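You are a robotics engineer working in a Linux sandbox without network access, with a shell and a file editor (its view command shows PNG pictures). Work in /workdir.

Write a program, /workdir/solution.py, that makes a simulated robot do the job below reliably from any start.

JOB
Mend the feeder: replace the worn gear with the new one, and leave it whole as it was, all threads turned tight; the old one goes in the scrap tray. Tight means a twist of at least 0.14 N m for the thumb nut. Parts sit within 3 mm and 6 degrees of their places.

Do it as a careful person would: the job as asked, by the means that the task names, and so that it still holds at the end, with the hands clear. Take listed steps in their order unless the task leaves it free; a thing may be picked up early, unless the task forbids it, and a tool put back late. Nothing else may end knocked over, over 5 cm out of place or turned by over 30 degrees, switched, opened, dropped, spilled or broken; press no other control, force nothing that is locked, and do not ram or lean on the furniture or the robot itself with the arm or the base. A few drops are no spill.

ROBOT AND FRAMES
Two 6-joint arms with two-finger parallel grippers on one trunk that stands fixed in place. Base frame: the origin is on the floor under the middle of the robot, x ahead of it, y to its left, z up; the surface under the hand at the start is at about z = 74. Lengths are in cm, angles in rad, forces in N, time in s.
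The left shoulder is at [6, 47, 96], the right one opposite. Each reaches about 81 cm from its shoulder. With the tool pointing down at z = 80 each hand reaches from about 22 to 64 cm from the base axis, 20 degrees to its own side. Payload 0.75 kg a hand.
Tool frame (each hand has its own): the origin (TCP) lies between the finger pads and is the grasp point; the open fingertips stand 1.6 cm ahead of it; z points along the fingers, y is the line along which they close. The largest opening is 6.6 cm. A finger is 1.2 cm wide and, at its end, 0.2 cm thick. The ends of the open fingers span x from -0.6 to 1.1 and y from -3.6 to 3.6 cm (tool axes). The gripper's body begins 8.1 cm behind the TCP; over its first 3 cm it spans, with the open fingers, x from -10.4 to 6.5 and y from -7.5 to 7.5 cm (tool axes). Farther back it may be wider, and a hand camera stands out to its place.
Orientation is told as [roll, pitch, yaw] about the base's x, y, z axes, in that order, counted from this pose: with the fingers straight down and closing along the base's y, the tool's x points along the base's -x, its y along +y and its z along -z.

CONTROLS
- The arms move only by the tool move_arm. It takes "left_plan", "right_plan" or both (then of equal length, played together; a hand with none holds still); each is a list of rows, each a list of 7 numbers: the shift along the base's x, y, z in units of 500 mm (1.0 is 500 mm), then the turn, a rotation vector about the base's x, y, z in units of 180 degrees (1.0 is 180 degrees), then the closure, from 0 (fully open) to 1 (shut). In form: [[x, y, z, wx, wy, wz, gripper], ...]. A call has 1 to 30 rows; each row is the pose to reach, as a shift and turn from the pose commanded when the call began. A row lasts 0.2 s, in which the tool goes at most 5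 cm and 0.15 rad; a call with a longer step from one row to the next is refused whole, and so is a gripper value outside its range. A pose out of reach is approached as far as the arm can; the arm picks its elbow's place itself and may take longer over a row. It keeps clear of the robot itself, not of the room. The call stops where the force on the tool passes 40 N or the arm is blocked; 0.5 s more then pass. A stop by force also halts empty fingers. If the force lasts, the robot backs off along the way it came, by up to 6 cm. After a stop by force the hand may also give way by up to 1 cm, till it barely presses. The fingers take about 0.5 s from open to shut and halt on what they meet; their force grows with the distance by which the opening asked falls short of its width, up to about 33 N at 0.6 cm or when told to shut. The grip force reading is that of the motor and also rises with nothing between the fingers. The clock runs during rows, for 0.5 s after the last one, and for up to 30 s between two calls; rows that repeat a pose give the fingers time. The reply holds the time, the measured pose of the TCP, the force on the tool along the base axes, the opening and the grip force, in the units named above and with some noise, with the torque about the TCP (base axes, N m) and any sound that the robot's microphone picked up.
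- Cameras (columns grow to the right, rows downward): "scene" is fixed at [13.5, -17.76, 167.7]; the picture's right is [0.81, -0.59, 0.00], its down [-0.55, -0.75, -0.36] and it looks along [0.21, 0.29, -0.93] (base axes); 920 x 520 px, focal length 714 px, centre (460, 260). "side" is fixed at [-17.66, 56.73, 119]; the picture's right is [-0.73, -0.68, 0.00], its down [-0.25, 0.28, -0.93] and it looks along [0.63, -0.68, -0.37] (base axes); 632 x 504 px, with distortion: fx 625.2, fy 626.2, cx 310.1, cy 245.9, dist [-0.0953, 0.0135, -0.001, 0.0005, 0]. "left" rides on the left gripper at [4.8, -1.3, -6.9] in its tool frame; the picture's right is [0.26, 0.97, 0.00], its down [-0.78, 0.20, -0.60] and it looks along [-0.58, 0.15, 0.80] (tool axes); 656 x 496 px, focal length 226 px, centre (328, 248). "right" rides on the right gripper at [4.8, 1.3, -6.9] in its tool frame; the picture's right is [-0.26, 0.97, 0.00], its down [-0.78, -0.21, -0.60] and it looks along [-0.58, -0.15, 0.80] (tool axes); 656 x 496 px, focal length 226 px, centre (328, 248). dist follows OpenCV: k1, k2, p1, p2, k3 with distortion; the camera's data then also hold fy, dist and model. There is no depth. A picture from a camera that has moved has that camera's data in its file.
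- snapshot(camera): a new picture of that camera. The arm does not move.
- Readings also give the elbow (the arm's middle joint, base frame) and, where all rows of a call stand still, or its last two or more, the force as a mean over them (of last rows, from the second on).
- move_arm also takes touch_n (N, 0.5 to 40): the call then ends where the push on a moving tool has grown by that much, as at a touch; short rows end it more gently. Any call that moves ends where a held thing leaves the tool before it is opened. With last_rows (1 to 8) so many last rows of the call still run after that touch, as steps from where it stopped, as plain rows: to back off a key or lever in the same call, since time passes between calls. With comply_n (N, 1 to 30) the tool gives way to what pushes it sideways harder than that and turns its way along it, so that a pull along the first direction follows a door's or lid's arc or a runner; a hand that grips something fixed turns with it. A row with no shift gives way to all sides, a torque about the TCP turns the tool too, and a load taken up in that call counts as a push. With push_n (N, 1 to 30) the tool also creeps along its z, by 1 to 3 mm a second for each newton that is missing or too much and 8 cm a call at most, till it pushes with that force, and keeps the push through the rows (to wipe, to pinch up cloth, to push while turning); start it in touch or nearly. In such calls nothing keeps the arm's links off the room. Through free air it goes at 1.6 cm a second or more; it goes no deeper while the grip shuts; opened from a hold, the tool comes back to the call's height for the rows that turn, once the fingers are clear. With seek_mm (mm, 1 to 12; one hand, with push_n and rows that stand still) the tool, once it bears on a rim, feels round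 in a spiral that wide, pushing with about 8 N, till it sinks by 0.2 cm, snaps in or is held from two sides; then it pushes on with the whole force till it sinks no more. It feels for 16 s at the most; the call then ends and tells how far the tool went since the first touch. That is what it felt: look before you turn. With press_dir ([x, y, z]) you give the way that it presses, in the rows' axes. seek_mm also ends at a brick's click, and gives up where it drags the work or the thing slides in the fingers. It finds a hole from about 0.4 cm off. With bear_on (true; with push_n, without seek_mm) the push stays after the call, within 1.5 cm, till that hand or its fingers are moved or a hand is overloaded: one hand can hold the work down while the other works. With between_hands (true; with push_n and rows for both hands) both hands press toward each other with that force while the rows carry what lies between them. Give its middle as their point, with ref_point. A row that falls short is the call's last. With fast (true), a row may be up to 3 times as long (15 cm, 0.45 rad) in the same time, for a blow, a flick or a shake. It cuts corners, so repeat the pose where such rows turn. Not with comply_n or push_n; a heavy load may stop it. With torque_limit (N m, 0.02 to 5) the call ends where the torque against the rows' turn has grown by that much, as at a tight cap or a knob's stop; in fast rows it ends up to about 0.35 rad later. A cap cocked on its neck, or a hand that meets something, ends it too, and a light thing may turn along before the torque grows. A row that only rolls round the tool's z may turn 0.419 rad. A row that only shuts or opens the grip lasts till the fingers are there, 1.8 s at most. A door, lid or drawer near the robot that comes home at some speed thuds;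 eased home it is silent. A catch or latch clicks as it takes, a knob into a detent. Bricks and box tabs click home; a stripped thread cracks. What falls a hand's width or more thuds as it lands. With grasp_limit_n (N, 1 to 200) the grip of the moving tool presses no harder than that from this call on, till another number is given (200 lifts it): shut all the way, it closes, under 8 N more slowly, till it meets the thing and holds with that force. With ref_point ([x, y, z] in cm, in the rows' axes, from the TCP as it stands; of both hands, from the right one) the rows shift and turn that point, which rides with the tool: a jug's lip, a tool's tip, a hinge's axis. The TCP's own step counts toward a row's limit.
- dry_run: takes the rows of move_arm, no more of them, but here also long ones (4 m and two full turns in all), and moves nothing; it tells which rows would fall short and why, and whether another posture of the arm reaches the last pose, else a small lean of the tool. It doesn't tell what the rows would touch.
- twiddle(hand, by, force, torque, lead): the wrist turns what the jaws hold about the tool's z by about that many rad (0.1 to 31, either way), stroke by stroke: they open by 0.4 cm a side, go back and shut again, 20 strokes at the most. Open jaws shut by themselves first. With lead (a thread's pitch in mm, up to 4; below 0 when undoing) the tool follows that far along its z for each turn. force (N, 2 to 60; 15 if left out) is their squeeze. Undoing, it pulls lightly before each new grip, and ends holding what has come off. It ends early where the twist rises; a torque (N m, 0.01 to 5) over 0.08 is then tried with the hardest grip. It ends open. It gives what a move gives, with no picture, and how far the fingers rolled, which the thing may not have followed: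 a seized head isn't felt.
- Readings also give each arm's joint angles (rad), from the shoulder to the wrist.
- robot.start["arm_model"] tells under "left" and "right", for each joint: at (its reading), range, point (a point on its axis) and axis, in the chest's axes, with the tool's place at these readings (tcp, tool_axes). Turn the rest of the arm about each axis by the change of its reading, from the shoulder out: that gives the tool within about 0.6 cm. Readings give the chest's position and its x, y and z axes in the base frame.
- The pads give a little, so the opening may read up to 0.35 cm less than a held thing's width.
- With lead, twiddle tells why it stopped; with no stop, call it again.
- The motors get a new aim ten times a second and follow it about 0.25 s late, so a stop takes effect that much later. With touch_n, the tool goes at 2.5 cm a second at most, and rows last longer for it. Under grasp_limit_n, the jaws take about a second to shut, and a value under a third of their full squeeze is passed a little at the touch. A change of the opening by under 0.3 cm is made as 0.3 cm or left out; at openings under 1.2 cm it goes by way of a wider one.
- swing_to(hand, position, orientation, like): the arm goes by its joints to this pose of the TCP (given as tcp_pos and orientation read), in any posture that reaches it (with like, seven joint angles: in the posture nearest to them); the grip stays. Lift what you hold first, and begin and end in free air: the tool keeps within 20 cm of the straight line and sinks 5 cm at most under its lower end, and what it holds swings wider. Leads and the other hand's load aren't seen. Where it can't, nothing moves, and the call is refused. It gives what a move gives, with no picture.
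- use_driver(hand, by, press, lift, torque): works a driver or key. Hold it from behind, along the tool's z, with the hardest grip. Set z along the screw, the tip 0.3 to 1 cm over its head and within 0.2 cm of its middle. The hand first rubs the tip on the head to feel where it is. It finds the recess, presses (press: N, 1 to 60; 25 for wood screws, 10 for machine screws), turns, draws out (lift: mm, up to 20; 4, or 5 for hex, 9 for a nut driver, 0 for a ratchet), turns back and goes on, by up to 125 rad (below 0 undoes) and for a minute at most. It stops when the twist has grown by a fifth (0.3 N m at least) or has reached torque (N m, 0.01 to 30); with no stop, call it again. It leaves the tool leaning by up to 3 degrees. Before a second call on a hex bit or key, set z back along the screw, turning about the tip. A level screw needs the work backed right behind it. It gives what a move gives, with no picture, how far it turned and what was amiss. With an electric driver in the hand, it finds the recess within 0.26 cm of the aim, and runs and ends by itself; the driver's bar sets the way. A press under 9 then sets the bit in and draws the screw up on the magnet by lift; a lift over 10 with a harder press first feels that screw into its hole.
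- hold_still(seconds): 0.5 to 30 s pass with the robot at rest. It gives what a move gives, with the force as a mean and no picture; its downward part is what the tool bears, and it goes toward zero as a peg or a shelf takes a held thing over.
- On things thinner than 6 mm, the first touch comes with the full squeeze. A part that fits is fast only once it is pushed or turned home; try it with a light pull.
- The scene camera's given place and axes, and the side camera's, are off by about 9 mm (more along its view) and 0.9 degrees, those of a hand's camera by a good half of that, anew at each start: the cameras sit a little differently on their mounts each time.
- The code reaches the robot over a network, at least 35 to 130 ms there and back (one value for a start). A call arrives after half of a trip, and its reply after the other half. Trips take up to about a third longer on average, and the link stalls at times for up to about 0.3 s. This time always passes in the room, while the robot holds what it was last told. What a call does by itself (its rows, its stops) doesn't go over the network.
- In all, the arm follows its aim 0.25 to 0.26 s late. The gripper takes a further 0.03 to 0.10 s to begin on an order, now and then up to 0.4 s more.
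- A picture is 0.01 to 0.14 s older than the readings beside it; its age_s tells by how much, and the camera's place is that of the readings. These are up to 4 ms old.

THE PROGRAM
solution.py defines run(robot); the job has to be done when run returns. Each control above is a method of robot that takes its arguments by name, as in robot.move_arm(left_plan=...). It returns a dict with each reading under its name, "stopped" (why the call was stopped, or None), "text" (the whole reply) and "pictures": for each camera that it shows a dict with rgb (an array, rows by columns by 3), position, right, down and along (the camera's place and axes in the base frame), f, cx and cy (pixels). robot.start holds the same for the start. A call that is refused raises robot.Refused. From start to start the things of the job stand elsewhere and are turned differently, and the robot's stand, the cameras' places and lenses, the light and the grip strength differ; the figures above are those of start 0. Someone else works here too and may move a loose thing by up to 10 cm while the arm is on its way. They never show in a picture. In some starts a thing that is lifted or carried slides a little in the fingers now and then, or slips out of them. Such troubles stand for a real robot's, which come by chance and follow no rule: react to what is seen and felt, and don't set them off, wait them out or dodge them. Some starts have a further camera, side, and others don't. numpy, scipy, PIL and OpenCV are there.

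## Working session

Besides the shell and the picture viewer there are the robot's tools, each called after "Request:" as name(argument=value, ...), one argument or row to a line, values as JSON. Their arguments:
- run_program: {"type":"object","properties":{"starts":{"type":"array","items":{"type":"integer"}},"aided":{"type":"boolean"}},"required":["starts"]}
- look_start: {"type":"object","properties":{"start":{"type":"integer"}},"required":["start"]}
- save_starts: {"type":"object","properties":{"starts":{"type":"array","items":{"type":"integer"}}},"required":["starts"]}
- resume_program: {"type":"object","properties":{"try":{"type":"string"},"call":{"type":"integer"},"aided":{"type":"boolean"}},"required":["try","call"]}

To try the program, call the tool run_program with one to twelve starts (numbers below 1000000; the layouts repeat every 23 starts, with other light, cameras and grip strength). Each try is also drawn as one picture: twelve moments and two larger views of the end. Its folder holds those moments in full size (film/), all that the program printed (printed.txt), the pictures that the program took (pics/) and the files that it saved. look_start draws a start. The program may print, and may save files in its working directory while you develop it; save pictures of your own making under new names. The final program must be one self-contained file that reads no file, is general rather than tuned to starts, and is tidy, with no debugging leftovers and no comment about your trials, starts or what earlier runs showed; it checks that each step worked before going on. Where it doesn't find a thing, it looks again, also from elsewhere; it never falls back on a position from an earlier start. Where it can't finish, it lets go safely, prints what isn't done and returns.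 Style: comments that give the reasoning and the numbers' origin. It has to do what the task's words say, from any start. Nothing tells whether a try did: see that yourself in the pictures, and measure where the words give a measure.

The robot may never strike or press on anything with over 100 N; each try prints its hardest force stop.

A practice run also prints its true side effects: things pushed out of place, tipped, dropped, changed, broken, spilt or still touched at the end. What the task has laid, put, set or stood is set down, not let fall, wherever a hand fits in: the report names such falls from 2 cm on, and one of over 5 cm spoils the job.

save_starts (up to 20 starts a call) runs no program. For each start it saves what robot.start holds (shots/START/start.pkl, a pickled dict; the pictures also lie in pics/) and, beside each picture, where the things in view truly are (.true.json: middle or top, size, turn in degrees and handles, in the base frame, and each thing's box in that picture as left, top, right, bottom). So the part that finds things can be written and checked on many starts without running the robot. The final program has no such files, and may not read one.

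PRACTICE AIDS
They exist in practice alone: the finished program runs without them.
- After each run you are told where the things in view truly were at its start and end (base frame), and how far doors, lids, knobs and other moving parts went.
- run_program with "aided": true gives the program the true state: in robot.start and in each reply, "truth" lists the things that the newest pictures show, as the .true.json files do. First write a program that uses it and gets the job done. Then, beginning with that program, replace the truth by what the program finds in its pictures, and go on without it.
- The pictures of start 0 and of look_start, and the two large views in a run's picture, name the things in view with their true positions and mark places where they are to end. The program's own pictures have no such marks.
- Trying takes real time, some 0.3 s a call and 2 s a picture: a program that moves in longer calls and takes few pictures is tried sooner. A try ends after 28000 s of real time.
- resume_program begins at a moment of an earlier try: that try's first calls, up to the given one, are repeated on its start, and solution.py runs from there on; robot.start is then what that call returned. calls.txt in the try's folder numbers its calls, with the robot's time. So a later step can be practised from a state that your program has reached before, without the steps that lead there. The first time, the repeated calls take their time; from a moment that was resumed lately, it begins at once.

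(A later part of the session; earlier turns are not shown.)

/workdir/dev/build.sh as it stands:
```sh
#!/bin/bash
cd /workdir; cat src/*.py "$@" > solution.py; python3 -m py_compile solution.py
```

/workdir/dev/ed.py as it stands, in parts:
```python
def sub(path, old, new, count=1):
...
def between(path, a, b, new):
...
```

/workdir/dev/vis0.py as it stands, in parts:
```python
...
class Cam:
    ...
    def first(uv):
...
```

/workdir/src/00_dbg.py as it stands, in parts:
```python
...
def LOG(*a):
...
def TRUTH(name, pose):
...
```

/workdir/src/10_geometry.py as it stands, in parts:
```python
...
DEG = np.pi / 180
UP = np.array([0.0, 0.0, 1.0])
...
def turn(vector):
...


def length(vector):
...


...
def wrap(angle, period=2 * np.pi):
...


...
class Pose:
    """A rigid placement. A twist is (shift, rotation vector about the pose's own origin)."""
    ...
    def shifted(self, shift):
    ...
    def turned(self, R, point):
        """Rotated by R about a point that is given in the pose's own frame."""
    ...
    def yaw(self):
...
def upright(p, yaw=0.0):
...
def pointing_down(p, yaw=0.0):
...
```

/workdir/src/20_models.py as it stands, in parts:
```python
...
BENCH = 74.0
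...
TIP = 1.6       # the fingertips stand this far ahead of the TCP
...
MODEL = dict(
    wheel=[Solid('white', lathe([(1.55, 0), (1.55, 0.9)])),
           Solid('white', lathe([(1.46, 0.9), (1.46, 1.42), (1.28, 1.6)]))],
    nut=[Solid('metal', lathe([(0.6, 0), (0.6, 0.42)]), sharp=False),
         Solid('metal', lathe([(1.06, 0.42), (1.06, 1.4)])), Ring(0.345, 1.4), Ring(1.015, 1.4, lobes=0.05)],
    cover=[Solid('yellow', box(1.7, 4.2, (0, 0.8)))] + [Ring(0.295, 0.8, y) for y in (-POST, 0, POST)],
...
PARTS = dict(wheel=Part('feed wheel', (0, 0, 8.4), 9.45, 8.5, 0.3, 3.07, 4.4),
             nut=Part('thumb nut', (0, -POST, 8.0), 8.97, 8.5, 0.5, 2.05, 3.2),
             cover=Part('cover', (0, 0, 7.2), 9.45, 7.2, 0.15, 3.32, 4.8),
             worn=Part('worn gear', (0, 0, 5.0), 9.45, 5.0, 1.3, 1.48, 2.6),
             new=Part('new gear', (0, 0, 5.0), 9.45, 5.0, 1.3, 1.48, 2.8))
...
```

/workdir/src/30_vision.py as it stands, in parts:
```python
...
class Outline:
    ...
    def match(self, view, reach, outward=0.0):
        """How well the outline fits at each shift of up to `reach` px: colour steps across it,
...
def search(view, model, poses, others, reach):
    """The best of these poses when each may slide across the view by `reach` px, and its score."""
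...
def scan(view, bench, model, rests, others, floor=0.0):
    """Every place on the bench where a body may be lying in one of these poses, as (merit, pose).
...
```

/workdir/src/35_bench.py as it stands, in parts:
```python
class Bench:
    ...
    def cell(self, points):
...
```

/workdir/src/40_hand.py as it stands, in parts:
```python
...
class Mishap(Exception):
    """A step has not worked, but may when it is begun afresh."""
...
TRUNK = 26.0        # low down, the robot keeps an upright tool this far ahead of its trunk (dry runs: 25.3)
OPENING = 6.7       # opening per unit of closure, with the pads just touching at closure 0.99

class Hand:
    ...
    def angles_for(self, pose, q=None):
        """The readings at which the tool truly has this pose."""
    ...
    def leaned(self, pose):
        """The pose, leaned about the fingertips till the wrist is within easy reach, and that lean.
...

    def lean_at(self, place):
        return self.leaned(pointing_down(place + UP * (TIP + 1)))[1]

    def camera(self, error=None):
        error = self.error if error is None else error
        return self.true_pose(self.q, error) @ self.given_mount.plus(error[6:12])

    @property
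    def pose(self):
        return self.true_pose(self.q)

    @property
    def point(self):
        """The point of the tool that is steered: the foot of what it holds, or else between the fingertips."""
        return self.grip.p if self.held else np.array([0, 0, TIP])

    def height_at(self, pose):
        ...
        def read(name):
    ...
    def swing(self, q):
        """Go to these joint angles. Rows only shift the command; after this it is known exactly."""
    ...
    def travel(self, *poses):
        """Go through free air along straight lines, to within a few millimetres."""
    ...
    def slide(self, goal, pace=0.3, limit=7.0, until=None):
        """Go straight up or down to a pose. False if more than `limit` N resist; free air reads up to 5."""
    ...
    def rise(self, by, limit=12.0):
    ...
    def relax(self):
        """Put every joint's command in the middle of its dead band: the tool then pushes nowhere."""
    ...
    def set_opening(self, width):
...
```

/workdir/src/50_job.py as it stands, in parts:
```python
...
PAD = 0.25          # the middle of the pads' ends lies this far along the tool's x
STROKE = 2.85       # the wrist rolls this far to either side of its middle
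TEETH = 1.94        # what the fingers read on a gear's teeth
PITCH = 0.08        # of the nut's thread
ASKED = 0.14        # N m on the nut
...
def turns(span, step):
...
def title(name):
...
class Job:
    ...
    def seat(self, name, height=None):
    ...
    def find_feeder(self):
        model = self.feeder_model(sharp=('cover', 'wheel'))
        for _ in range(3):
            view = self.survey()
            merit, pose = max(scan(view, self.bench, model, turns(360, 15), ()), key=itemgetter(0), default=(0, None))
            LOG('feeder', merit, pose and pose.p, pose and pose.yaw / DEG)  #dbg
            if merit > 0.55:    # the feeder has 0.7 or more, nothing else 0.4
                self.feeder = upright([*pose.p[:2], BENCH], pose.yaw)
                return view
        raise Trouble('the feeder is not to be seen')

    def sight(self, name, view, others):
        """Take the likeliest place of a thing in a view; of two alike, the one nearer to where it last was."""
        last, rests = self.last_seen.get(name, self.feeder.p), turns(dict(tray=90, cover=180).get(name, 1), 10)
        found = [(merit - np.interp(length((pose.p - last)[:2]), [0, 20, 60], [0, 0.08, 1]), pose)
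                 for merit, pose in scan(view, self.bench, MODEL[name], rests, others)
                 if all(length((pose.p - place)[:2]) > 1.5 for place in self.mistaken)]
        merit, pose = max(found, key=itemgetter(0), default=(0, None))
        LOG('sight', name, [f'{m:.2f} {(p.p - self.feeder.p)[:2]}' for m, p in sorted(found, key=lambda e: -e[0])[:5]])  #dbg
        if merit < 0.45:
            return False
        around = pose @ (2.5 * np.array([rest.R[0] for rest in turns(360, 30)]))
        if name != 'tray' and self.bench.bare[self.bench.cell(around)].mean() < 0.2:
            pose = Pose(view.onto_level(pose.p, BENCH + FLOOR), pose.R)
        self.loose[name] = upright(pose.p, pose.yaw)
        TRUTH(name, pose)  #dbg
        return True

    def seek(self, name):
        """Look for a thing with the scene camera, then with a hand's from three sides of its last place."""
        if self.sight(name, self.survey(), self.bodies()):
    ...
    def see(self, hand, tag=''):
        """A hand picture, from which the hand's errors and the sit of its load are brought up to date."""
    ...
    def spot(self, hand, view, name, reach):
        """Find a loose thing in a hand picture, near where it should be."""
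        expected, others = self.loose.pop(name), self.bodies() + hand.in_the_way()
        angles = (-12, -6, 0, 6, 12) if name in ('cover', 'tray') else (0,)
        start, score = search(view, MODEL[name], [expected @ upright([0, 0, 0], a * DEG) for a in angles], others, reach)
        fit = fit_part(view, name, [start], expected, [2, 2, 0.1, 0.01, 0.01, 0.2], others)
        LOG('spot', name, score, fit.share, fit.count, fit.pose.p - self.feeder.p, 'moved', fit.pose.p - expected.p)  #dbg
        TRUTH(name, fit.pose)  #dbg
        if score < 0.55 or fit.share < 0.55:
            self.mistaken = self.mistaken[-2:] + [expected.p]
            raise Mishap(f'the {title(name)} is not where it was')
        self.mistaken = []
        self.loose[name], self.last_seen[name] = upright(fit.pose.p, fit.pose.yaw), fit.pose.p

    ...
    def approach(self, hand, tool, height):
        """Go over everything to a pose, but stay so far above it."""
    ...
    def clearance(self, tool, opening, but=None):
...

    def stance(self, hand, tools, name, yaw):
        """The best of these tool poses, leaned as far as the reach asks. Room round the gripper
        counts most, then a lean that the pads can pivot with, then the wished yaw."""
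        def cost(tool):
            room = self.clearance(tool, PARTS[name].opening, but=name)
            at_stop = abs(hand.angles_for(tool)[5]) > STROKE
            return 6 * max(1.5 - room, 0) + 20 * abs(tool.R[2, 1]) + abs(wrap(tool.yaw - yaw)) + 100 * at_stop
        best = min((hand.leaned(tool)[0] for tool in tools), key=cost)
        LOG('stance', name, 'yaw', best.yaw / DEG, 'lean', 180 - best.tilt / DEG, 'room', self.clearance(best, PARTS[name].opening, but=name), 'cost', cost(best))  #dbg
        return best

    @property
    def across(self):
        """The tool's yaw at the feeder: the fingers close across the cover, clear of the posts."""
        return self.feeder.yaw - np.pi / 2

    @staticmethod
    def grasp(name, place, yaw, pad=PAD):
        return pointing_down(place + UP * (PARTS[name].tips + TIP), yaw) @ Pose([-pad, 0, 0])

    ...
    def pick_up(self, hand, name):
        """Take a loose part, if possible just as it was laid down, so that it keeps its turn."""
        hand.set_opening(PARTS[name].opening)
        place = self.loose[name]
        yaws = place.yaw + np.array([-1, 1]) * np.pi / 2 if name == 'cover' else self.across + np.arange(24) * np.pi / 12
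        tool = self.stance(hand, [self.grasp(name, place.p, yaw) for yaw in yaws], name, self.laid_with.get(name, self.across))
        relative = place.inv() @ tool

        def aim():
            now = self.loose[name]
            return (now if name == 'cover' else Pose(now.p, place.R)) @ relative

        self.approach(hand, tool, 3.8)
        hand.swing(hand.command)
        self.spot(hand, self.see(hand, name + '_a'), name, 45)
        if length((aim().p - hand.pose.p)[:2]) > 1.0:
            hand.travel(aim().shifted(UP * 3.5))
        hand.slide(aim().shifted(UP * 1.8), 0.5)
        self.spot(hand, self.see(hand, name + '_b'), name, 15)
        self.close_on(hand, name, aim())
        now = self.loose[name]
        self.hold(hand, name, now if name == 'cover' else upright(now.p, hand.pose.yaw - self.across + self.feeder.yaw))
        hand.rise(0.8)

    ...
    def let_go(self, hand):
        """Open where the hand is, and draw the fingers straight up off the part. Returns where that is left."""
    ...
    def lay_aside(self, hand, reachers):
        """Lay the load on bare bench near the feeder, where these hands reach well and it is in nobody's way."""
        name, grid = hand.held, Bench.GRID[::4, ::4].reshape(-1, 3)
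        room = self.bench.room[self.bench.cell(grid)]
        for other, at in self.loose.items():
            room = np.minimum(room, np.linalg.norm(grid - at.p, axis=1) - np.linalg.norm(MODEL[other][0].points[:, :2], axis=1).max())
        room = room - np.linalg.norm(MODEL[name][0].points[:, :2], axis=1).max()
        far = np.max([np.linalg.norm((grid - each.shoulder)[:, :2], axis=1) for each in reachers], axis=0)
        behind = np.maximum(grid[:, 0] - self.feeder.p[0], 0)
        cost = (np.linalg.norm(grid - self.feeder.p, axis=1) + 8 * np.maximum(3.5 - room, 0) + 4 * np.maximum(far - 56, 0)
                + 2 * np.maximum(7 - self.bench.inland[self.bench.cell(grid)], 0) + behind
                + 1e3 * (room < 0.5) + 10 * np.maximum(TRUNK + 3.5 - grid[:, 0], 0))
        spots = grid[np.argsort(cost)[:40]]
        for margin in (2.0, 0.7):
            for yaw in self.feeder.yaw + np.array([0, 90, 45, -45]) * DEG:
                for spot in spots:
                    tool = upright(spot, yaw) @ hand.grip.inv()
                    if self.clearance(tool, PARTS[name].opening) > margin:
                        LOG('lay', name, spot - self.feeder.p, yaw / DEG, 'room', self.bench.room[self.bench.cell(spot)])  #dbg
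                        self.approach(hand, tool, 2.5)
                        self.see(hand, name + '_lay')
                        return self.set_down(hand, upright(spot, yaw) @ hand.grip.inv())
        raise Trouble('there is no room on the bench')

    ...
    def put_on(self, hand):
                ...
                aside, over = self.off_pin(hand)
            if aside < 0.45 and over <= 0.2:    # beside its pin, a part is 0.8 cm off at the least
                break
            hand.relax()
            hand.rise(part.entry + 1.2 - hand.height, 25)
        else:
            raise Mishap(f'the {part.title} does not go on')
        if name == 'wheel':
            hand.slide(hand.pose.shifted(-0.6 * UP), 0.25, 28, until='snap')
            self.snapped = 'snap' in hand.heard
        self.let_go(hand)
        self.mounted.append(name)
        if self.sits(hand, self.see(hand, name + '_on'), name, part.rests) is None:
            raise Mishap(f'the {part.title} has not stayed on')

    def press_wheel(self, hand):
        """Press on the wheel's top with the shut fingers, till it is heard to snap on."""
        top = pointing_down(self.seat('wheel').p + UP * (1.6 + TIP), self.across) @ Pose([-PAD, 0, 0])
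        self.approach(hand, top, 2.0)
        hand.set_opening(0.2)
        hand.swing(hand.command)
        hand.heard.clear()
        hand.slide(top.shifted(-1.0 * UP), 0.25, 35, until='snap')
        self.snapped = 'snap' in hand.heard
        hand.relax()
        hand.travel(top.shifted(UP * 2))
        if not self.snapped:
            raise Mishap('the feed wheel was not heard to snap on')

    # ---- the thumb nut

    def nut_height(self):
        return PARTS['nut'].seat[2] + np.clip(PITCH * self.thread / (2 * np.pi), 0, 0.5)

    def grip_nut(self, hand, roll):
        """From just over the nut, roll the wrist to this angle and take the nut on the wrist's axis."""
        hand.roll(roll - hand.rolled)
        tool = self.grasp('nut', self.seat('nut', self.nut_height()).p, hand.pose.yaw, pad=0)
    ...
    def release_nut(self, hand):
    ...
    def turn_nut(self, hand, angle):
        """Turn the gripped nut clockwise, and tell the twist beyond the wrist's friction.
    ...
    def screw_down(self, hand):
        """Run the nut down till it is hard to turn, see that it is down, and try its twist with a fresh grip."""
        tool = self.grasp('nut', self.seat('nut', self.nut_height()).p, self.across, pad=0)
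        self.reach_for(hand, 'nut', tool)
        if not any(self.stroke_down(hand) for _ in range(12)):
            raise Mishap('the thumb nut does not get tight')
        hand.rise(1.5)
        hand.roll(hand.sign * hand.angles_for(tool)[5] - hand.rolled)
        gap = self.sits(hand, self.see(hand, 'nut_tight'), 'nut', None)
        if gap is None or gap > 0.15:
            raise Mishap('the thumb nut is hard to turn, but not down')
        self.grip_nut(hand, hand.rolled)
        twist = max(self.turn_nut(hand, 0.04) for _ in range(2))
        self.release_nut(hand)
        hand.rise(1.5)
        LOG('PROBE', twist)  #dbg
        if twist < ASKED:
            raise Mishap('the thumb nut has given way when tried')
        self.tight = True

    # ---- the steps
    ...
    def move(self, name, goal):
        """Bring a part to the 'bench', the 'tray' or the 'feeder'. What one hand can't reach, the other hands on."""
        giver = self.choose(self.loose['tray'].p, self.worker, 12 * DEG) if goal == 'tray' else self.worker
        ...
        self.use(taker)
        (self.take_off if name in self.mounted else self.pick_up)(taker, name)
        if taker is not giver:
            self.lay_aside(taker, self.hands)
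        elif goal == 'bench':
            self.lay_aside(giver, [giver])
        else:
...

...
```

```bash
cd /workdir && grep -n "heard" runs/024_start1032/log.txt | cut -c1-120; awk '/MOVE put on wheel/{f=1} f' runs/024_start1032/log.txt | grep -v "^fixed\|^held\|^PIC" | cut -c1-150 | sed -n 18,75p; echo; awk '/MOVE put on nut/{f=1} f' runs/024_start1027/log.txt | grep  "^spot\|^sight\|^PIC\|TRUE\|^stance" | cut -c1-150 | head -24; grep "nut_left" -A2 runs/024_start1027/log.txt
```

```text
35:NOTE 34 left None ['heard: pop']
719:NOTE 701 left None ['heard: snap']
755:MISHAP the feed wheel was not heard to snap on #738
787:MISHAP the feed wheel was not heard to snap on #774
821:MISHAP the feed wheel was not heard to snap on #811
853:MISHAP the feed wheel was not heard to snap on #846
889:MISHAP the feed wheel was not heard to snap on #886
923:MISHAP the feed wheel was not heard to snap on #924
958:MISHAP the feed wheel was not heard to snap on #962
993:MISHAP the feed wheel was not heard to snap on #1001
   step #661 p [-11.44  -6.84  -0.01] off [-0.04  0.09] lean [ 0.4 -0.8] B 1.2 F [-2  3] tw 0.02 w 4.38 q2 1.19 lead [  0 -15  -3   1  -9  -3]
shut #662 p [-11.34  -6.97  -0.02] off [ 0.06 -0.04] lean [ 0.1 -0.5] B 1.6 F [ 0 -1] tw 0.02 w 3.07 q2 1.19 lead [  0 -16  -2   3  -2  -1]
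   step #663 p [-11.55  -6.46  -0.16] off [-0.21  0.22] lean [ 0.6 -0.6] B -3.6 F [ 1 -2] tw 0.06 w 3.07 q2 1.19 lead [  0 -41  -1   1  -8  -2]
   step #664 p [-11.55  -6.44   0.12] off [-0.21  0.24] lean [ 0.6 -0.6] B -4.9 F [0 0] tw 0.02 w 3.07 q2 1.19 lead [  0 -41  -8   0  -6  -2]
   step #665 p [-11.44  -6.6    0.51] off [-0.1   0.08] lean [ 0.4 -0.3] B -4.0 F [0 0] tw -0.00 w 3.07 q2 1.19 lead [ -1 -40 -12  -1   0  -2]
      TRUE wheel [ 0.  -0.1 12.1] est-true [0.03 0.05 0.06] yaw -90.00 tilt 0 est tilt 1.20
   step #668 p [ 0.14 -0.06 11.93] off [ 0.14 -0.06] lean [0.1 1.2] B 1.7 F [-4  3] tw 0.07 w 3.07 q2 0.94 lead [  4 -12  -3   0  -3  -4]
   step #669 p [ 0.14 -0.02 11.73] off [ 0.14 -0.02] lean [0.1 1.1] B 2.3 F [ 2 -1] tw 0.13 w 3.07 q2 0.94 lead [ 4 -9 -4  1  0 -4]
   step #670 p [-0.01 -0.02 11.29] off [-0.01 -0.02] lean [0.4 1. ] B 2.6 F [-3  3] tw 0.08 w 3.07 q2 0.95 lead [  4 -10  -8   0   3  -4]
   step #671 p [-0.03 -0.03 11.15] off [-0.03 -0.03] lean [0.4 1. ] B 2.6 F [1 0] tw 0.09 w 3.07 q2 0.95 lead [ 4 -8 -6 -2  0 -6]
   step #672 p [-0.   -0.03 10.77] off [-0.   -0.03] lean [0.3 0.9] B 1.9 F [ 2 -2] tw 0.04 w 3.07 q2 0.96 lead [ 4 -9 -8 -1  3 -6]
   step #673 p [-0.1   0.1  10.34] off [-0.1  0.1] lean [0.6 0.5] B 2.2 F [-7  6] tw 0.07 w 3.07 q2 0.96 lead [  4 -11  -8   0  -2  -6]
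      TRUE wheel [-0.1  0.1 10.2] est-true [ 0.01 -0.02  0.15] yaw -91.00 tilt 1 est tilt 1.09
   step #675 p [-0.01 -0.01 10.14] off [-0.01 -0.01] lean [0.3 1.2] B 2.2 F [-3  2] tw 0.05 w 3.07 q2 0.96 lead [  4 -12  -4  -2  -4  -6]
   step #676 p [ 0.03 -0.02  9.9 ] off [ 0.03 -0.02] lean [0.3 1. ] B 1.8 F [-2  2] tw 0.06 w 3.07 q2 0.96 lead [  4 -13   0  -1  -8  -5]
   step #677 p [ 0.07 -0.05  9.84] off [ 0.07 -0.05] lean [0.2 1.1] B 2.7 F [-1  1] tw 0.03 w 3.07 q2 0.96 lead [  4 -12  -1  -1  -4  -3]
   step #678 p [ 0.07 -0.06  9.81] off [ 0.07 -0.06] lean [0.2 1.1] B 1.5 F [ 2 -2] tw 0.05 w 3.07 q2 0.96 lead [  4 -12  -2  -2  -1  -3]
   step #679 p [-0.1   0.12  9.64] off [-0.1   0.12] lean [0.5 0.6] B 2.1 F [-5  4] tw 0.08 w 3.07 q2 0.97 lead [  4 -11  -7   0  -2  -4]
   step #680 p [-0.01  0.03  9.49] off [-0.01  0.03] lean [0.3 0.9] B 1.4 F [ 3 -3] tw 0.06 w 3.07 q2 0.97 lead [  4 -13  -9  -1   3  -4]
   step #681 p [-0.13  0.13  9.48] off [-0.13  0.13] lean [0.6 0.6] B -2.8 F [0 0] tw 0.08 w 3.07 q2 0.97 lead [  4 -35 -13   0   1  -2]
   step #682 p [-0.02  0.02  9.81] off [-0.02  0.02] lean [0.4 0.7] B -2.7 F [ 4 -4] tw 0.11 w 3.07 q2 0.96 lead [  4 -37  -6   0  -5  -1]
   step #683 p [ 0.12 -0.14  9.8 ] off [ 0.12 -0.14] lean [0.1 1.2] B 2.0 F [0 0] tw 0.06 w 3.07 q2 0.96 lead [  4 -10  -3  -2  -2   0]
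   step #684 p [ 0.08 -0.12  9.49] off [ 0.08 -0.12] lean [0.3 1. ] B 1.9 F [-1  1] tw -0.09 w 3.07 q2 0.96 lead [  5 -13   1  -3  -2   2]
   step #685 p [0.   0.   9.24] off [0. 0.] lean [0.3 0.8] B 2.4 F [ 2 -1] tw -0.10 w 3.07 q2 0.97 lead [  5 -10  -6  -3   3   1]
   step #686 p [ 0.03 -0.01  9.09] off [ 0.03 -0.01] lean [0.3 0.8] B 3.2 F [1 0] tw -0.11 w 3.07 q2 0.97 lead [ 5 -9 -5 -2  2  0]
   step #687 p [-0.01  0.06  8.74] off [-0.01  0.06] lean [0.4 0.5] B 2.7 F [-5  5] tw -0.10 w 3.07 q2 0.97 lead [  4 -13   0   1  -4   1]
   step #688 p [0.   0.05 8.69] off [0.   0.05] lean [0.4 0.5] B 4.3 F [-4  4] tw -0.12 w 3.07 q2 0.97 lead [  4 -12   4   2 -12  -1]
   step #689 p [0.03 0.02 8.64] off [0.03 0.02] lean [0.3 0.6] B 8.9 F [ 4 -3] tw 0.08 w 3.07 q2 0.97 lead [  4  -8   5   3 -14  -1]
      TRUE wheel [0.  0.  8.5] est-true [-0.01  0.06  0.09] yaw -91.00 tilt 1 est tilt 0.88
put_on wheel aside 0.05 over 0.09
   step #691 p [0.04 0.02 8.63] off [-0.01  0.04] lean [0.5 0.7] B 12.1 F [ 3 -2] tw 0.09 w 3.07 q2 0.97 lead [  4  -4   6   2 -17  -1]
   step #692 p [0.05 0.02 8.63] off [0.   0.05] lean [0.5 0.8] B 15.0 F [2 0] tw 0.07 w 3.07 q2 0.97 lead [  5  -1   9   3 -23  -1]
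   step #693 p [0.05 0.01 8.64] off [0.01 0.04] lean [0.4 0.9] B 17.0 F [0 1] tw 0.03 w 3.07 q2 0.98 lead [  5   4   8   4 -26  -1]
   step #694 p [0.06 0.02 8.62] off [0.02 0.05] lean [0.2 0.9] B 18.1 F [0 1] tw 0.01 w 3.07 q2 0.98 lead [  4  10   4   7 -25  -2]
   step #695 p [0.07 0.02 8.63] off [0.03 0.05] lean [0.2 1. ] B 20.5 F [-4  4] tw 0.03 w 3.07 q2 0.98 lead [  5  13   6   7 -30  -2]
   step #696 p [0.08 0.02 8.63] off [0.03 0.04] lean [0.1 1.1] B 22.4 F [-3  5] tw -0.02 w 3.07 q2 0.99 lead [  5  18   5   8 -32  -1]
   step #697 p [0.08 0.02 8.62] off [0.04 0.05] lean [0.  1.1] B 26.4 F [-5  4] tw -0.01 w 3.07 q2 0.99 lead [  4  22   6  11 -36  -2]
   step #698 p [0.09 0.   8.6 ] off [0.05 0.03] lean [0.  1.2] B 27.0 F [-6  6] tw -0.02 w 3.10 q2 0.99 lead [  5  25   8  11 -40  -2]
   step #699 p [ 0.11 -0.05  8.46] off [ 0.06 -0.02] lean [0.1 1.7] B 26.8 F [-5  4] tw 0.07 w 3.10 q2 1.00 lead [  7  29   5   6 -35  -2]
   step #700 p [ 0.12 -0.11  8.36] off [ 0.07 -0.08] lean [-0.   1.9] B 28.3 F [-8  6] tw -0.00 w 3.10 q2 1.00 lead [  7  34   0   4 -29  -2]
NOTE 701 left None ['heard: snap']
open #702 p [ 0.08 -0.47  8.42] off  lean [-0.5  0.6] B -1.3 F [ 4 -3] tw 0.02 w 4.38 q2 1.00 lead [ -1 -25  -9   0  -1   1]
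   step #703 p [ 0.06 -0.41  8.5 ] off [-0.02  0.06] lean [-0.4  0.5] B -4.8 F [ 5 -4] tw 0.01 w 4.38 q2 1.00 lead [  0 -37 -13   1   4   1]
   step #704 p [ 0.   -0.36  8.79] off [-0.07  0.11] lean [-0.3  0.3] B -4.4 F [0 1] tw 0.05 w 4.38 q2 1.00 lead [ -1 -39 -16   2   4   0]
   step #705 p [ 0.05 -0.43  9.24] off [-0.03  0.04] lean [-0.6  0.6] B -4.4 F [ 0 -1] tw 0.02 w 4.38 q2 1.00 lead [ -1 -37 -20   3   8   0]
   step #706 p [ 0.03 -0.41  9.57] off [-0.05  0.06] lean [-0.4  0.5] B -3.9 F [1 0] tw 0.05 w 4.38 q2 0.99 lead [  0 -38 -18   2   4   2]
sits wheel 0.78 58 [ 0.01  0.04 -0.01]
      TRUE wheel [0.  0.  8.4] est-true [0.   0.03 0.09] yaw -90.00 tilt 0 est tilt 0.23
MOVE fasten wheel #708
   step #712 p [ 0.13 -0.38 12.13] off [ 0.13 -0.13] lean [-0.4  0.3] B 2.2 F [ 2 -2] tw 0.01 w 0.17 q2 0.93 lead [  0 -11  -9   1   3  -3]
   step #713 p [-0.06 -0.33 11.99] off [-0.05 -0.08] lean [0.  0.1] B 2.5 F [-4  5] tw 0.09 w 0.17 q2 0.94 lead [ -1 -11  -5  -2  -4  -5]
   step #714 p [ 0.04 -0.29 11.96] off [ 0.05 -0.04] lean [-0.2  0.2] B 2.9 F [-1  0] tw 0.08 w 0.17 q2 0.94 lead [ 0 -8 -3 -2 -6 -1]
   step #715 p [ 0.07 -0.32 11.65] off [ 0.07 -0.07] lean [-0.2  0.2] B 1.8 F [ 1 -1] tw 0.07 w 0.17 q2 0.94 lead [  0 -11  -1  -2  -4  -1]
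   step #716 p [-0.   -0.25 11.27] off [0. 0.] lean [-0.2  0. ] B 2.6 F [ 1 -1] tw 0.06 w 0.17 q2 0.95 lead [-1 -9 -9  0  3 -3]
   step #717 p [ 0.04 -0.28 11.19] off [ 0.05 -0.03] lean [-0.3  0.2] B 3.4 F [ 0 -1] tw 0.09 w 0.17 q2 0.96 lead [-1 -7 -7  0  2 -3]
   step #718 p [-0.01 -0.21 10.88] off [-0.    0.04] lean [-0.2  0.1] B 2.0 F [ 2 -1] tw 0.05 w 0.17 q2 0.97 lead [  0  -5 -13  -1   6  -1]
   step #719 p [ 0.02 -0.2  10.62] off [0.02 0.05] lean [-0.2  0. ] B 1.8 F [-1  0] tw 0.04 w 0.17 q2 0.97 lead [  0  -7 -10   1   3  -1]
   step #720 p [ 0.04 -0.27 10.39] off [ 0.04 -0.02] lean [-0.2  0.1] B 2.1 F [1 0] tw 0.01 w 0.17 q2 0.97 lead [ 0 -8 -6  1  1 -2]

stance nut yaw -75.19 lean 0.00 room 2.06 cost 0.12
PIC k036_nut_a
spot nut 0.54 0.94 44 [-0.66 12.92  0.02] moved [-0.04 -0.01 -0.02]
      TRUE nut [-0.7  12.8   0.01] est-true [0.04 0.12 0.01] yaw 177.00 tilt 0 est tilt 0.02
PIC k037_scene
sight nut ['0.42 [-8.78  9.59]', '0.38 [-16.53  14.6 ]', '0.31 [-15.1    8.42]', '-0.03 [-21.25 -15.19]', '-0.23 [ -7.94 -28.29]']
PIC k038_nut_seek
sight nut ['0.55 [11.3  14.36]', '0.35 [-8.48  9.91]', '0.34 [10.63 20.43]', '0.34 [10.66 20.44]', '0.31 [-10.17  16.09]']
      TRUE nut [-0.7  12.8   0.01] est-true [12.    1.56 -0.01] yaw 177.00 tilt 0 est tilt 0.01
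stance nut yaw 179.81 lean 0.00 room -0.57 cost 14.15
PIC k039_nut_a
spot nut 0.51 0.49 23 [12.67 13.69 -0.03] moved [ 1.37 -0.68 -0.03]
      TRUE nut [-0.7  12.8   0.01] est-true [13.37  0.89 -0.04] yaw 177.00 tilt 0 est tilt 0.04
PIC k040_scene
sight nut ['0.39 [-8.69  9.52]', '0.21 [-16.51  14.64]', '0.14 [-15.1    8.42]', '-0.22 [-21.32 -15.03]', '-0.35 [ -7.95 -28.29]']
PIC k041_nut_seek
sight nut ['0.37 [28.64 31.12]', '0.32 [28.01 30.99]', '0.32 [11.05 20.59]', '0.28 [ 8.77 27.58]', '0.23 [2.54 3.24]']
PIC k042_nut_seek
sight nut ['0.34 [11.3  20.54]', '0.29 [-14.8    8.58]', '0.29 [-8.59  9.91]', '0.23 [-17.88  14.01]', '0.23 [-9.9  16.18]']
PIC k043_nut_seek
sight nut ['0.57 [19.23 29.98]', '0.50 [19.88 30.5 ]', '0.49 [20.45 31.23]', '0.48 [19.56 29.57]', '0.36 [ 2.65 27.35]']
      TRUE nut [-0.7  12.8   0.01] est-true [19.93 17.18 -0.01] yaw 177.00 tilt 0 est tilt 0.00
stance nut yaw 59.81 lean 0.00 room 1.70 cost 2.47
PIC k044_nut_a
PIC k011_nut_left
spot nut 0.62 0.94 45 [-0.62 12.93  0.04] moved [0.09 0.02 0.04]
      TRUE nut [-0.7  12.8   0.01] est-true [0.08 0.13 0.03] yaw 177.00 tilt 0 est tilt 0.02
```

```bash
cd /workdir && cat dev/kv.py | head -50; python3 dev/kv.py v/t1.png 2 1 - runs/024_start1027/k036*.pkl runs/024_start1027/k037*.pkl runs/024_start1027/k038*.pkl runs/024_start1027/k039*.pkl
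```

```text
"""kv.py out cols scale crop files... : montage of k*.pkl; env OV=1 overlays the model"""
import sys, os, pickle, glob, numpy as np, cv2
OFFLINE=True
exec(''.join(open(f).read() for f in sorted(glob.glob('/workdir/src/[0-3]*.py'))))
def load(fn):
    d=pickle.load(open(fn,'rb'))
    if 'jpg' in d: d['rgb']=cv2.imdecode(d['jpg'],1)
    p,R=d['cam']
    v=View(dict(rgb=d['rgb'],f=d['f'],cx=d['centre'][0]+.5,cy=d['centre'][1]+.5,position=p,right=R[:,0],down=R[:,1],along=R[:,2]))
    return d,v
def bodies_of(d):
    bodies=[]
    if 'tool' in d: bodies.append((fingers(d['width']),Pose(*d['tool'])))
    if d.get('held'): bodies.append((MODEL[d['held']],Pose(*d['tool'])@Pose(*d['grip'])))
    if 'F' in d:
        F=Pose(*d['F']); bodies.append((FRAME,F))
        for n in d.get('on',[]): bodies.append((MODEL[n],F@Pose(PARTS[n].seat)))
    for n,p in d.get('loose',{}).items(): bodies.append((MODEL[n],Pose(*p)))
    return bodies
if __name__=='__main__':
    out,cols,scale,crop=sys.argv[1],int(sys.argv[2]),float(sys.argv[3]),sys.argv[4]
    ims=[]
    for fn in sys.argv[5:]:
        d,v=load(fn)
        im=d['rgb'].copy()
        x0,y0,x1,y1=(0,0,im.shape[1],im.shape[0]) if crop=='-' else map(int,crop.split(','))
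        im=cv2.resize(im[y0:y1,x0:x1],None,fx=scale,fy=scale,interpolation=cv2.INTER_CUBIC if scale>=1 else cv2.INTER_AREA)
        if os.environ.get('OV'):
            bodies=bodies_of(d)
            for i,(m,p) in enumerate(bodies):
                m=[Solid(s.stuff,s.points,s.sharp or s.stuff=='steel') if isinstance(s,Solid) else s for s in m]
                try: o=Outline(v,m,p,bodies[:i]+bodies[i+1:])
                except Exception as e: continue
                for u in o.pixels:
                    cv2.circle(im,tuple(np.round(((u+.5)-[x0,y0])*scale-.5).astype(int).tolist()),0 if scale<3 else 1,(0,255,0),-1)
        cv2.putText(im,fn.split('/')[-2].split('_')[-1][5:]+' '+os.path.basename(fn)[:-4],(4,14),0,0.45,(255,255,0),1)
        ims.append(im)
    h,w=max(i.shape[0] for i in ims),max(i.shape[1] for i in ims)
    ims=[np.pad(i,((0,h-i.shape[0]),(0,w-i.shape[1]),(0,0))) for i in ims]
    while len(ims)%cols: ims.append(ims[0]*0)
    cv2.imwrite(out,np.vstack([np.hstack(ims[i:i+cols]) for i in range(0,len(ims),cols)])[...,::-1])
```

View /workdir/v/t1.png

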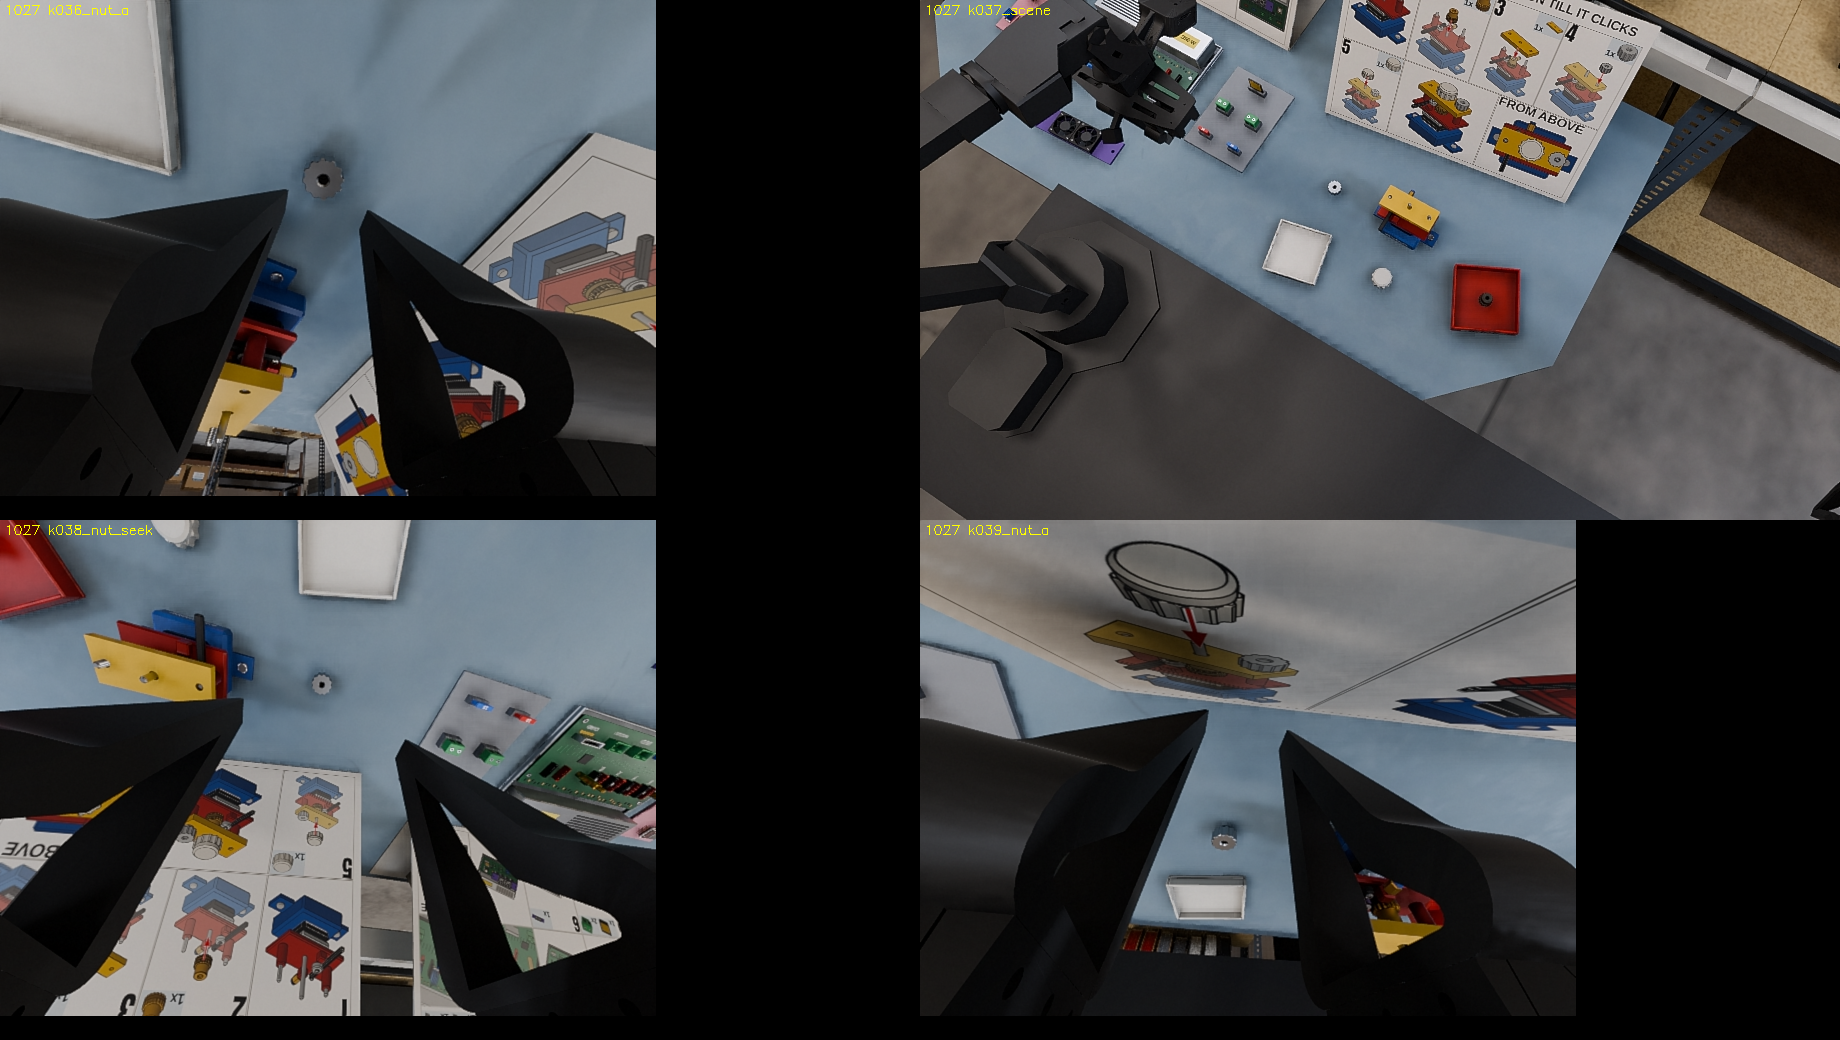

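```bash
cd /workdir && for d in runs/024_start*; do grep "screw #\|PROBE\|^shut\|^sits nut" $d/log.txt | awk '/screw/{printf "%s ",$7} /PROBE/{print "PROBE",$2} /^shut/{printf "| "} /^sits/{printf "SITS "}' | tr -s '| ' | grep PROBE | awk -v d=${d#*start} '{n=split($0,a," "); s=""; for(i=(n>13?n-13:1);i<=n;i++) s=s" "a[i]; print d,s}' ; done
python3 - <<'E'
import re,glob,collections,numpy as np
S=collections.defaultdict(list)
for f in glob.glob('runs/01[57]_start*/log.txt')+glob.glob('runs/02[2-4]_start*/log.txt'):
    if '015' in f[:9]: continue
    L=open(f).read().split('\n')
    for i,l in enumerate(L):
        m=re.match(r'spot (\w+) (\S+) (\S+) (\d+)',l)
        if m:
            t=re.search(r'est-true \[(.*?)\]',L[i+1]); e=np.hypot(*map(float,t[1].split()[:2])) if t else -1
            S[m[1]].append((float(m[2]),float(m[3]),int(m[4]),e))
for k,v in S.items():
    a=np.array(v); g=a[a[:,3]<1]; b=a[a[:,3]>=1]
    print(k,len(g),'score',np.percentile(g[:,0],[0,5,50]).round(2),'share',np.percentile(g[:,1],[0,5,50]).round(2),'count',np.percentile(g[:,2],[0,5,50]),'err',np.percentile(g[:,3],[50,95,100]).round(2))
    print('   bad',b[:,:3].round(2).tolist())
E
```

```text
1018  0.00 -0.02 -0.01 -0.03 -0.02 0.16 0.22 0.23 SITS | 0.15 0.22 PROBE 0.22
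1019  -0.00 -0.02 -0.03 -0.00 -0.01 0.12 0.23 0.23 SITS | 0.11 0.12 PROBE 0.12
1019  SITS | 0.26 0.29 SITS | 0.19 0.13 PROBE 0.19
1025  0.04 -0.00 0.02 0.03 -0.02 0.13 0.22 0.29 SITS | 0.29 0.30 PROBE 0.30
1026  0.02 0.13 0.18 0.23 0.10 0.19 0.23 0.23 SITS | 0.15 0.14 PROBE 0.15
1028  -0.02 -0.01 0.01 0.05 0.01 0.06 0.30 0.38 SITS | 0.12 0.18 PROBE 0.18
1029  0.03 0.01 0.05 0.14 0.20 0.19 0.27 0.34 SITS | 0.23 0.23 PROBE 0.23
1030  0.01 0.00 -0.01 0.00 0.16 0.20 0.25 0.30 SITS | 0.20 0.29 PROBE 0.29
1031  -0.04 -0.00 0.01 0.11 0.11 0.15 0.21 0.31 SITS | 0.29 0.31 PROBE 0.31
1032  0.05 0.03 0.01 0.01 0.02 0.17 0.26 0.31 SITS | 0.13 0.09 PROBE 0.13
1032  SITS | 0.25 0.33 SITS | 0.21 0.20 PROBE 0.21
1034  0.02 0.02 0.03 0.03 0.03 0.15 0.29 0.27 SITS | 0.16 0.06 PROBE 0.16
wheel 84 score [0.82 0.84 0.92] share [0.59 0.64 0.74] count [38.   42.15 49.  ] err [0.13 0.24 0.93]
   bad []
nut 81 score [0.54 0.63 0.8 ] share [0.77 0.82 0.94] count [34. 37. 45.] err [0.17 0.34 0.38]
   bad [[0.27, 0.0, 3.0], [0.53, 0.38, 17.0], [0.48, 0.36, 16.0], [0.45, 0.23, 7.0], [0.51, 0.49, 23.0], [0.38, 0.29, 11.0], [0.4, 0.25, 12.0]]
cover 83 score [0.86 0.9  0.98] share [0.93 0.95 1.  ] count [ 37.  156.6 183. ] err [0.24 0.37 0.41]
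   bad [[0.13, 0.11, 12.0]]
tray 27 score [0.63 0.68 0.94] share [0.67 0.74 0.97] count [124.  130.4 177. ] err [-1. -1. -1.]
   bad []
worn 44 score [0.86 0.88 0.99] share [0.79 0.82 0.91] count [31.   33.15 40.  ] err [0.18 0.5  0.6 ]
   bad [[0.37, 0.0, 3.0]]
new 77 score [0.95 0.95 0.99] share [0.85 0.9  0.95] count [45.  47.8 71. ] err [0.19 0.34 0.46]
   bad []
```

```bash
cd /workdir/dev && python3 - <<'E'
from ed import *
between('J', '    def sight(self, name, view, others):', "        around = pose @", '''    def may_hold(self, place):
        """Whether a thing of the job can be here: not amid what else stood on the bench at the start."""
        near = [length((place - known)[:2]) < reach for known, reach in self.homes]
        return len(near) < 3 or any(near) or self.first.room[self.first.cell(place)] > 0.5

    def sight(self, name, view, others):
        """Take the likeliest place of a thing in a view: near where it last was, and not where it was sought in vain."""
        last, rests = self.last_seen.get(name, self.feeder.p), turns(dict(tray=90, cover=180).get(name, 1), 10)
        found = [(merit - np.interp(length((pose.p - last)[:2]), [0, 20, 60], [0, 0.08, 1])
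                  - 0.15 * sum(length((pose.p - place)[:2]) < 1.5 for place in self.mistaken), pose)
                 for merit, pose in scan(view, self.bench, MODEL[name], rests, others) if self.may_hold(pose.p)]
        merit, pose = max(found, key=itemgetter(0), default=(0, None))
        LOG('sight', name, [f'{m:.2f} {(p.p - self.feeder.p)[:2]}' for m, p in sorted(found, key=lambda e: -e[0])[:5]])  #dbg
        if merit < 0.45:
            return False
''')
sub('J', '''        self.loose[name] = upright(pose.p, pose.yaw)
        TRUTH(name, pose)  #dbg
''', '''        self.loose[name] = upright(pose.p, pose.yaw)
        if name in ('tray', 'new') and name not in self.last_seen:
            self.homes.append((pose.p, 7))
        self.last_seen[name] = pose.p
        TRUTH(name, pose)  #dbg
''')
sub('J', '''                self.feeder = upright([*pose.p[:2], BENCH], pose.yaw)
''', '''                self.feeder = upright([*pose.p[:2], BENCH], pose.yaw)
                self.first, self.homes = self.bench, [(self.feeder.p, 11)]
''')
sub('J', '''        if score < 0.55 or fit.share < 0.55:
            self.mistaken = self.mistaken[-2:] + [expected.p]
''', '''        if score + fit.share < 1.15:    # the thing itself has 1.3 or more, anything else 1.0 at the most
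            self.mistaken.append(expected.p)
''')
sub('J', '''            hand.slide(hand.pose.shifted(-0.6 * UP), 0.25, 28, until='snap')
            self.snapped = 'snap' in hand.heard
        self.let_go(hand)
''', '''            hand.slide(hand.pose.shifted(-0.6 * UP), 0.25, 20, until='snap')
        self.let_go(hand)
        self.snapped = name == 'wheel' and 'snap' in hand.heard
''')
between('J', '    def press_wheel(self, hand):', '    # ---- the thumb nut', '''    def press_wheel(self, hand):
        """Press on the wheel's top with the shut fingers till it snaps on. If it bears more than a push fit takes, it is on."""
        top = pointing_down(self.seat('wheel').p + UP * (1.6 + TIP), self.across) @ Pose([-PAD, 0, 0])
        self.approach(hand, top, 1.5)
        hand.set_opening(0.2)
        hand.swing(hand.command)
        self.see(hand, 'press')
        hand.heard.clear()
        hand.slide(top.shifted(-1.0 * UP), 0.25, 33, until='snap')
        borne = hand.bearing
        hand.relax()
        hand.travel(top.shifted(UP * 2))
        self.snapped = 'snap' in hand.heard or borne > 33
        if not self.snapped:
            raise Mishap('the feed wheel has not snapped on')

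''')
sub('J', '''        twist = max(self.turn_nut(hand, 0.04) for _ in range(2))
        self.release_nut(hand)
        hand.rise(1.5)
        LOG('PROBE', twist)  #dbg
        if twist < ASKED:
            raise Mishap('the thumb nut has given way when tried')
        self.tight = True
''', '''        self.tight = any(self.turn_nut(hand, 0.05) >= ASKED + 0.03 for _ in range(4))
        LOG('PROBE', self.twists[-1] - np.median(self.twists[:30]))  #dbg
        self.release_nut(hand)
        hand.rise(1.5)
        if not self.tight:
            raise Mishap('the thumb nut has given way when tried')
''')
between('J', '    def stance(self, hand, tools, name, yaw):', '    @property\n    def across', '''    def stance(self, hand, tools, name, yaw):
        """The best of these tool poses, leaned as far as the reach asks. Room round the gripper counts
        most, then a small lean and one that the pads can pivot with, then the wished yaw."""
        def room(tool):
            return self.clearance(tool, PARTS[name].opening, but=name)

        def cost(tool):
            at_stop = abs(hand.angles_for(tool)[5]) > STROKE
            return (6 * max(1.5 - room(tool), 0) + 20 * abs(tool.R[2, 1]) + 8 * abs(tool.R[2, 0])
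                    + abs(wrap(tool.yaw - yaw)) + 100 * at_stop)

        best = min((hand.leaned(tool)[0] for tool in tools), key=cost)
        LOG('stance', name, 'yaw', best.yaw / DEG, 'lean', 180 - best.tilt / DEG, 'room', room(best), 'cost', cost(best))  #dbg
        if room(best) < 0:
            self.mistaken.append(best @ [0, 0, TIP])
            raise Mishap(f'there is no room for the gripper at the {title(name)}')
        return best

''')
sub('J', '''        tool = self.stance(hand, [self.grasp(name, place.p, yaw) for yaw in yaws], name, self.laid_with.get(name, self.across))
''', '''        tools = [self.grasp(name, place.p, yaw) for yaw in yaws]
        tools += [tool.turned(turn(tool.R[:, 1] * pitch * DEG), [PAD, 0, TIP]) for tool in tools for pitch in (-20, 20)]
        tool = self.stance(hand, tools, name, self.laid_with.get(name, self.across))
''')
sub('J', '''        if taker is not giver:
            self.lay_aside(taker, self.hands)
        elif goal == 'bench':
''', '''        askew = goal == 'feeder' and taker.grip.tilt < 170 * DEG
        if taker is not giver:
            self.lay_aside(taker, self.hands)
        elif goal == 'bench' or askew:
''')
E
cd ..; dev/build.sh; grep -h "^stance" runs/024*/log.txt runs/022*/log.txt| awk '$6>2 || $8<1.5' | sort -k8 -n | head -30
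```

```text
stance nut yaw 179.81 lean 0.00 room -0.57 cost 14.15
stance nut yaw -0.18 lean 12.00 room 0.28 cost 8.75
stance cover yaw -157.05 lean 0.00 room 0.52 cost 7.03
stance worn yaw 164.11 lean 11.01 room 0.95 cost 7.19
stance nut yaw -119.38 lean 0.00 room 1.00 cost 3.51
stance worn yaw 164.48 lean 11.83 room 1.05 cost 6.64
stance worn yaw -105.91 lean 9.30 room 1.09 cost 4.34
stance worn yaw -106.20 lean 9.10 room 1.15 cost 3.98
stance worn yaw 104.49 lean 3.25 room 1.32 cost 4.40
stance worn yaw 104.46 lean 3.66 room 1.38 cost 3.98
stance wheel yaw -105.79 lean 0.00 room 1.41 cost 0.78
stance worn yaw -30.49 lean 3.21 room 1.42 cost 1.85
stance worn yaw -105.79 lean 0.62 room 1.46 cost 0.53
stance worn yaw -105.79 lean 0.01 room 1.49 cost 0.34
stance worn yaw -30.50 lean 4.38 room 1.51 cost 1.56
stance worn yaw -58.75 lean 3.15 room 1.61 cost 0.54
stance worn yaw -58.75 lean 3.67 room 1.61 cost 0.57
stance worn yaw -90.12 lean 10.30 room 1.80 cost 0.00
stance worn yaw -90.12 lean 10.18 room 1.83 cost 0.16
stance worn yaw -89.86 lean 4.52 room 1.88 cost 0.00
stance worn yaw -89.86 lean 5.19 room 1.93 cost 0.06
stance worn yaw 179.88 lean 9.81 room 1.99 cost 1.57
stance worn yaw 0.14 lean 4.50 room 3.04 cost 1.57
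```

```bash
cd /workdir/dev && python3 - <<'E'
from ed import *
sub('J', "np.array([0, 90, 45, -45]) * DEG", "np.array([0, 90, 45, -45, -90, 180]) * DEG")
sub('J', "if self.clearance(tool, PARTS[name].opening) > margin:", "if self.clearance(tool, PARTS[name].opening) > margin and hand.reaches(tool):")
sub('H', '''    def lean_at(self, place):''', '''    def reaches(self, pose):
        return self.leaned(pose)[1] == 0 and abs(self.angles_for(pose)[5]) < STROKE

    def lean_at(self, place):''')
sub('J', '''STROKE = 2.85       # the wrist rolls this far to either side of its middle
''', '')
sub('H', '''OPENING = 6.7 ''', '''STROKE = 2.85       # the wrist rolls this far to either side of its middle
OPENING = 6.7 ''')
E
cd ..; dev/build.sh
```

```text
(no output)
```

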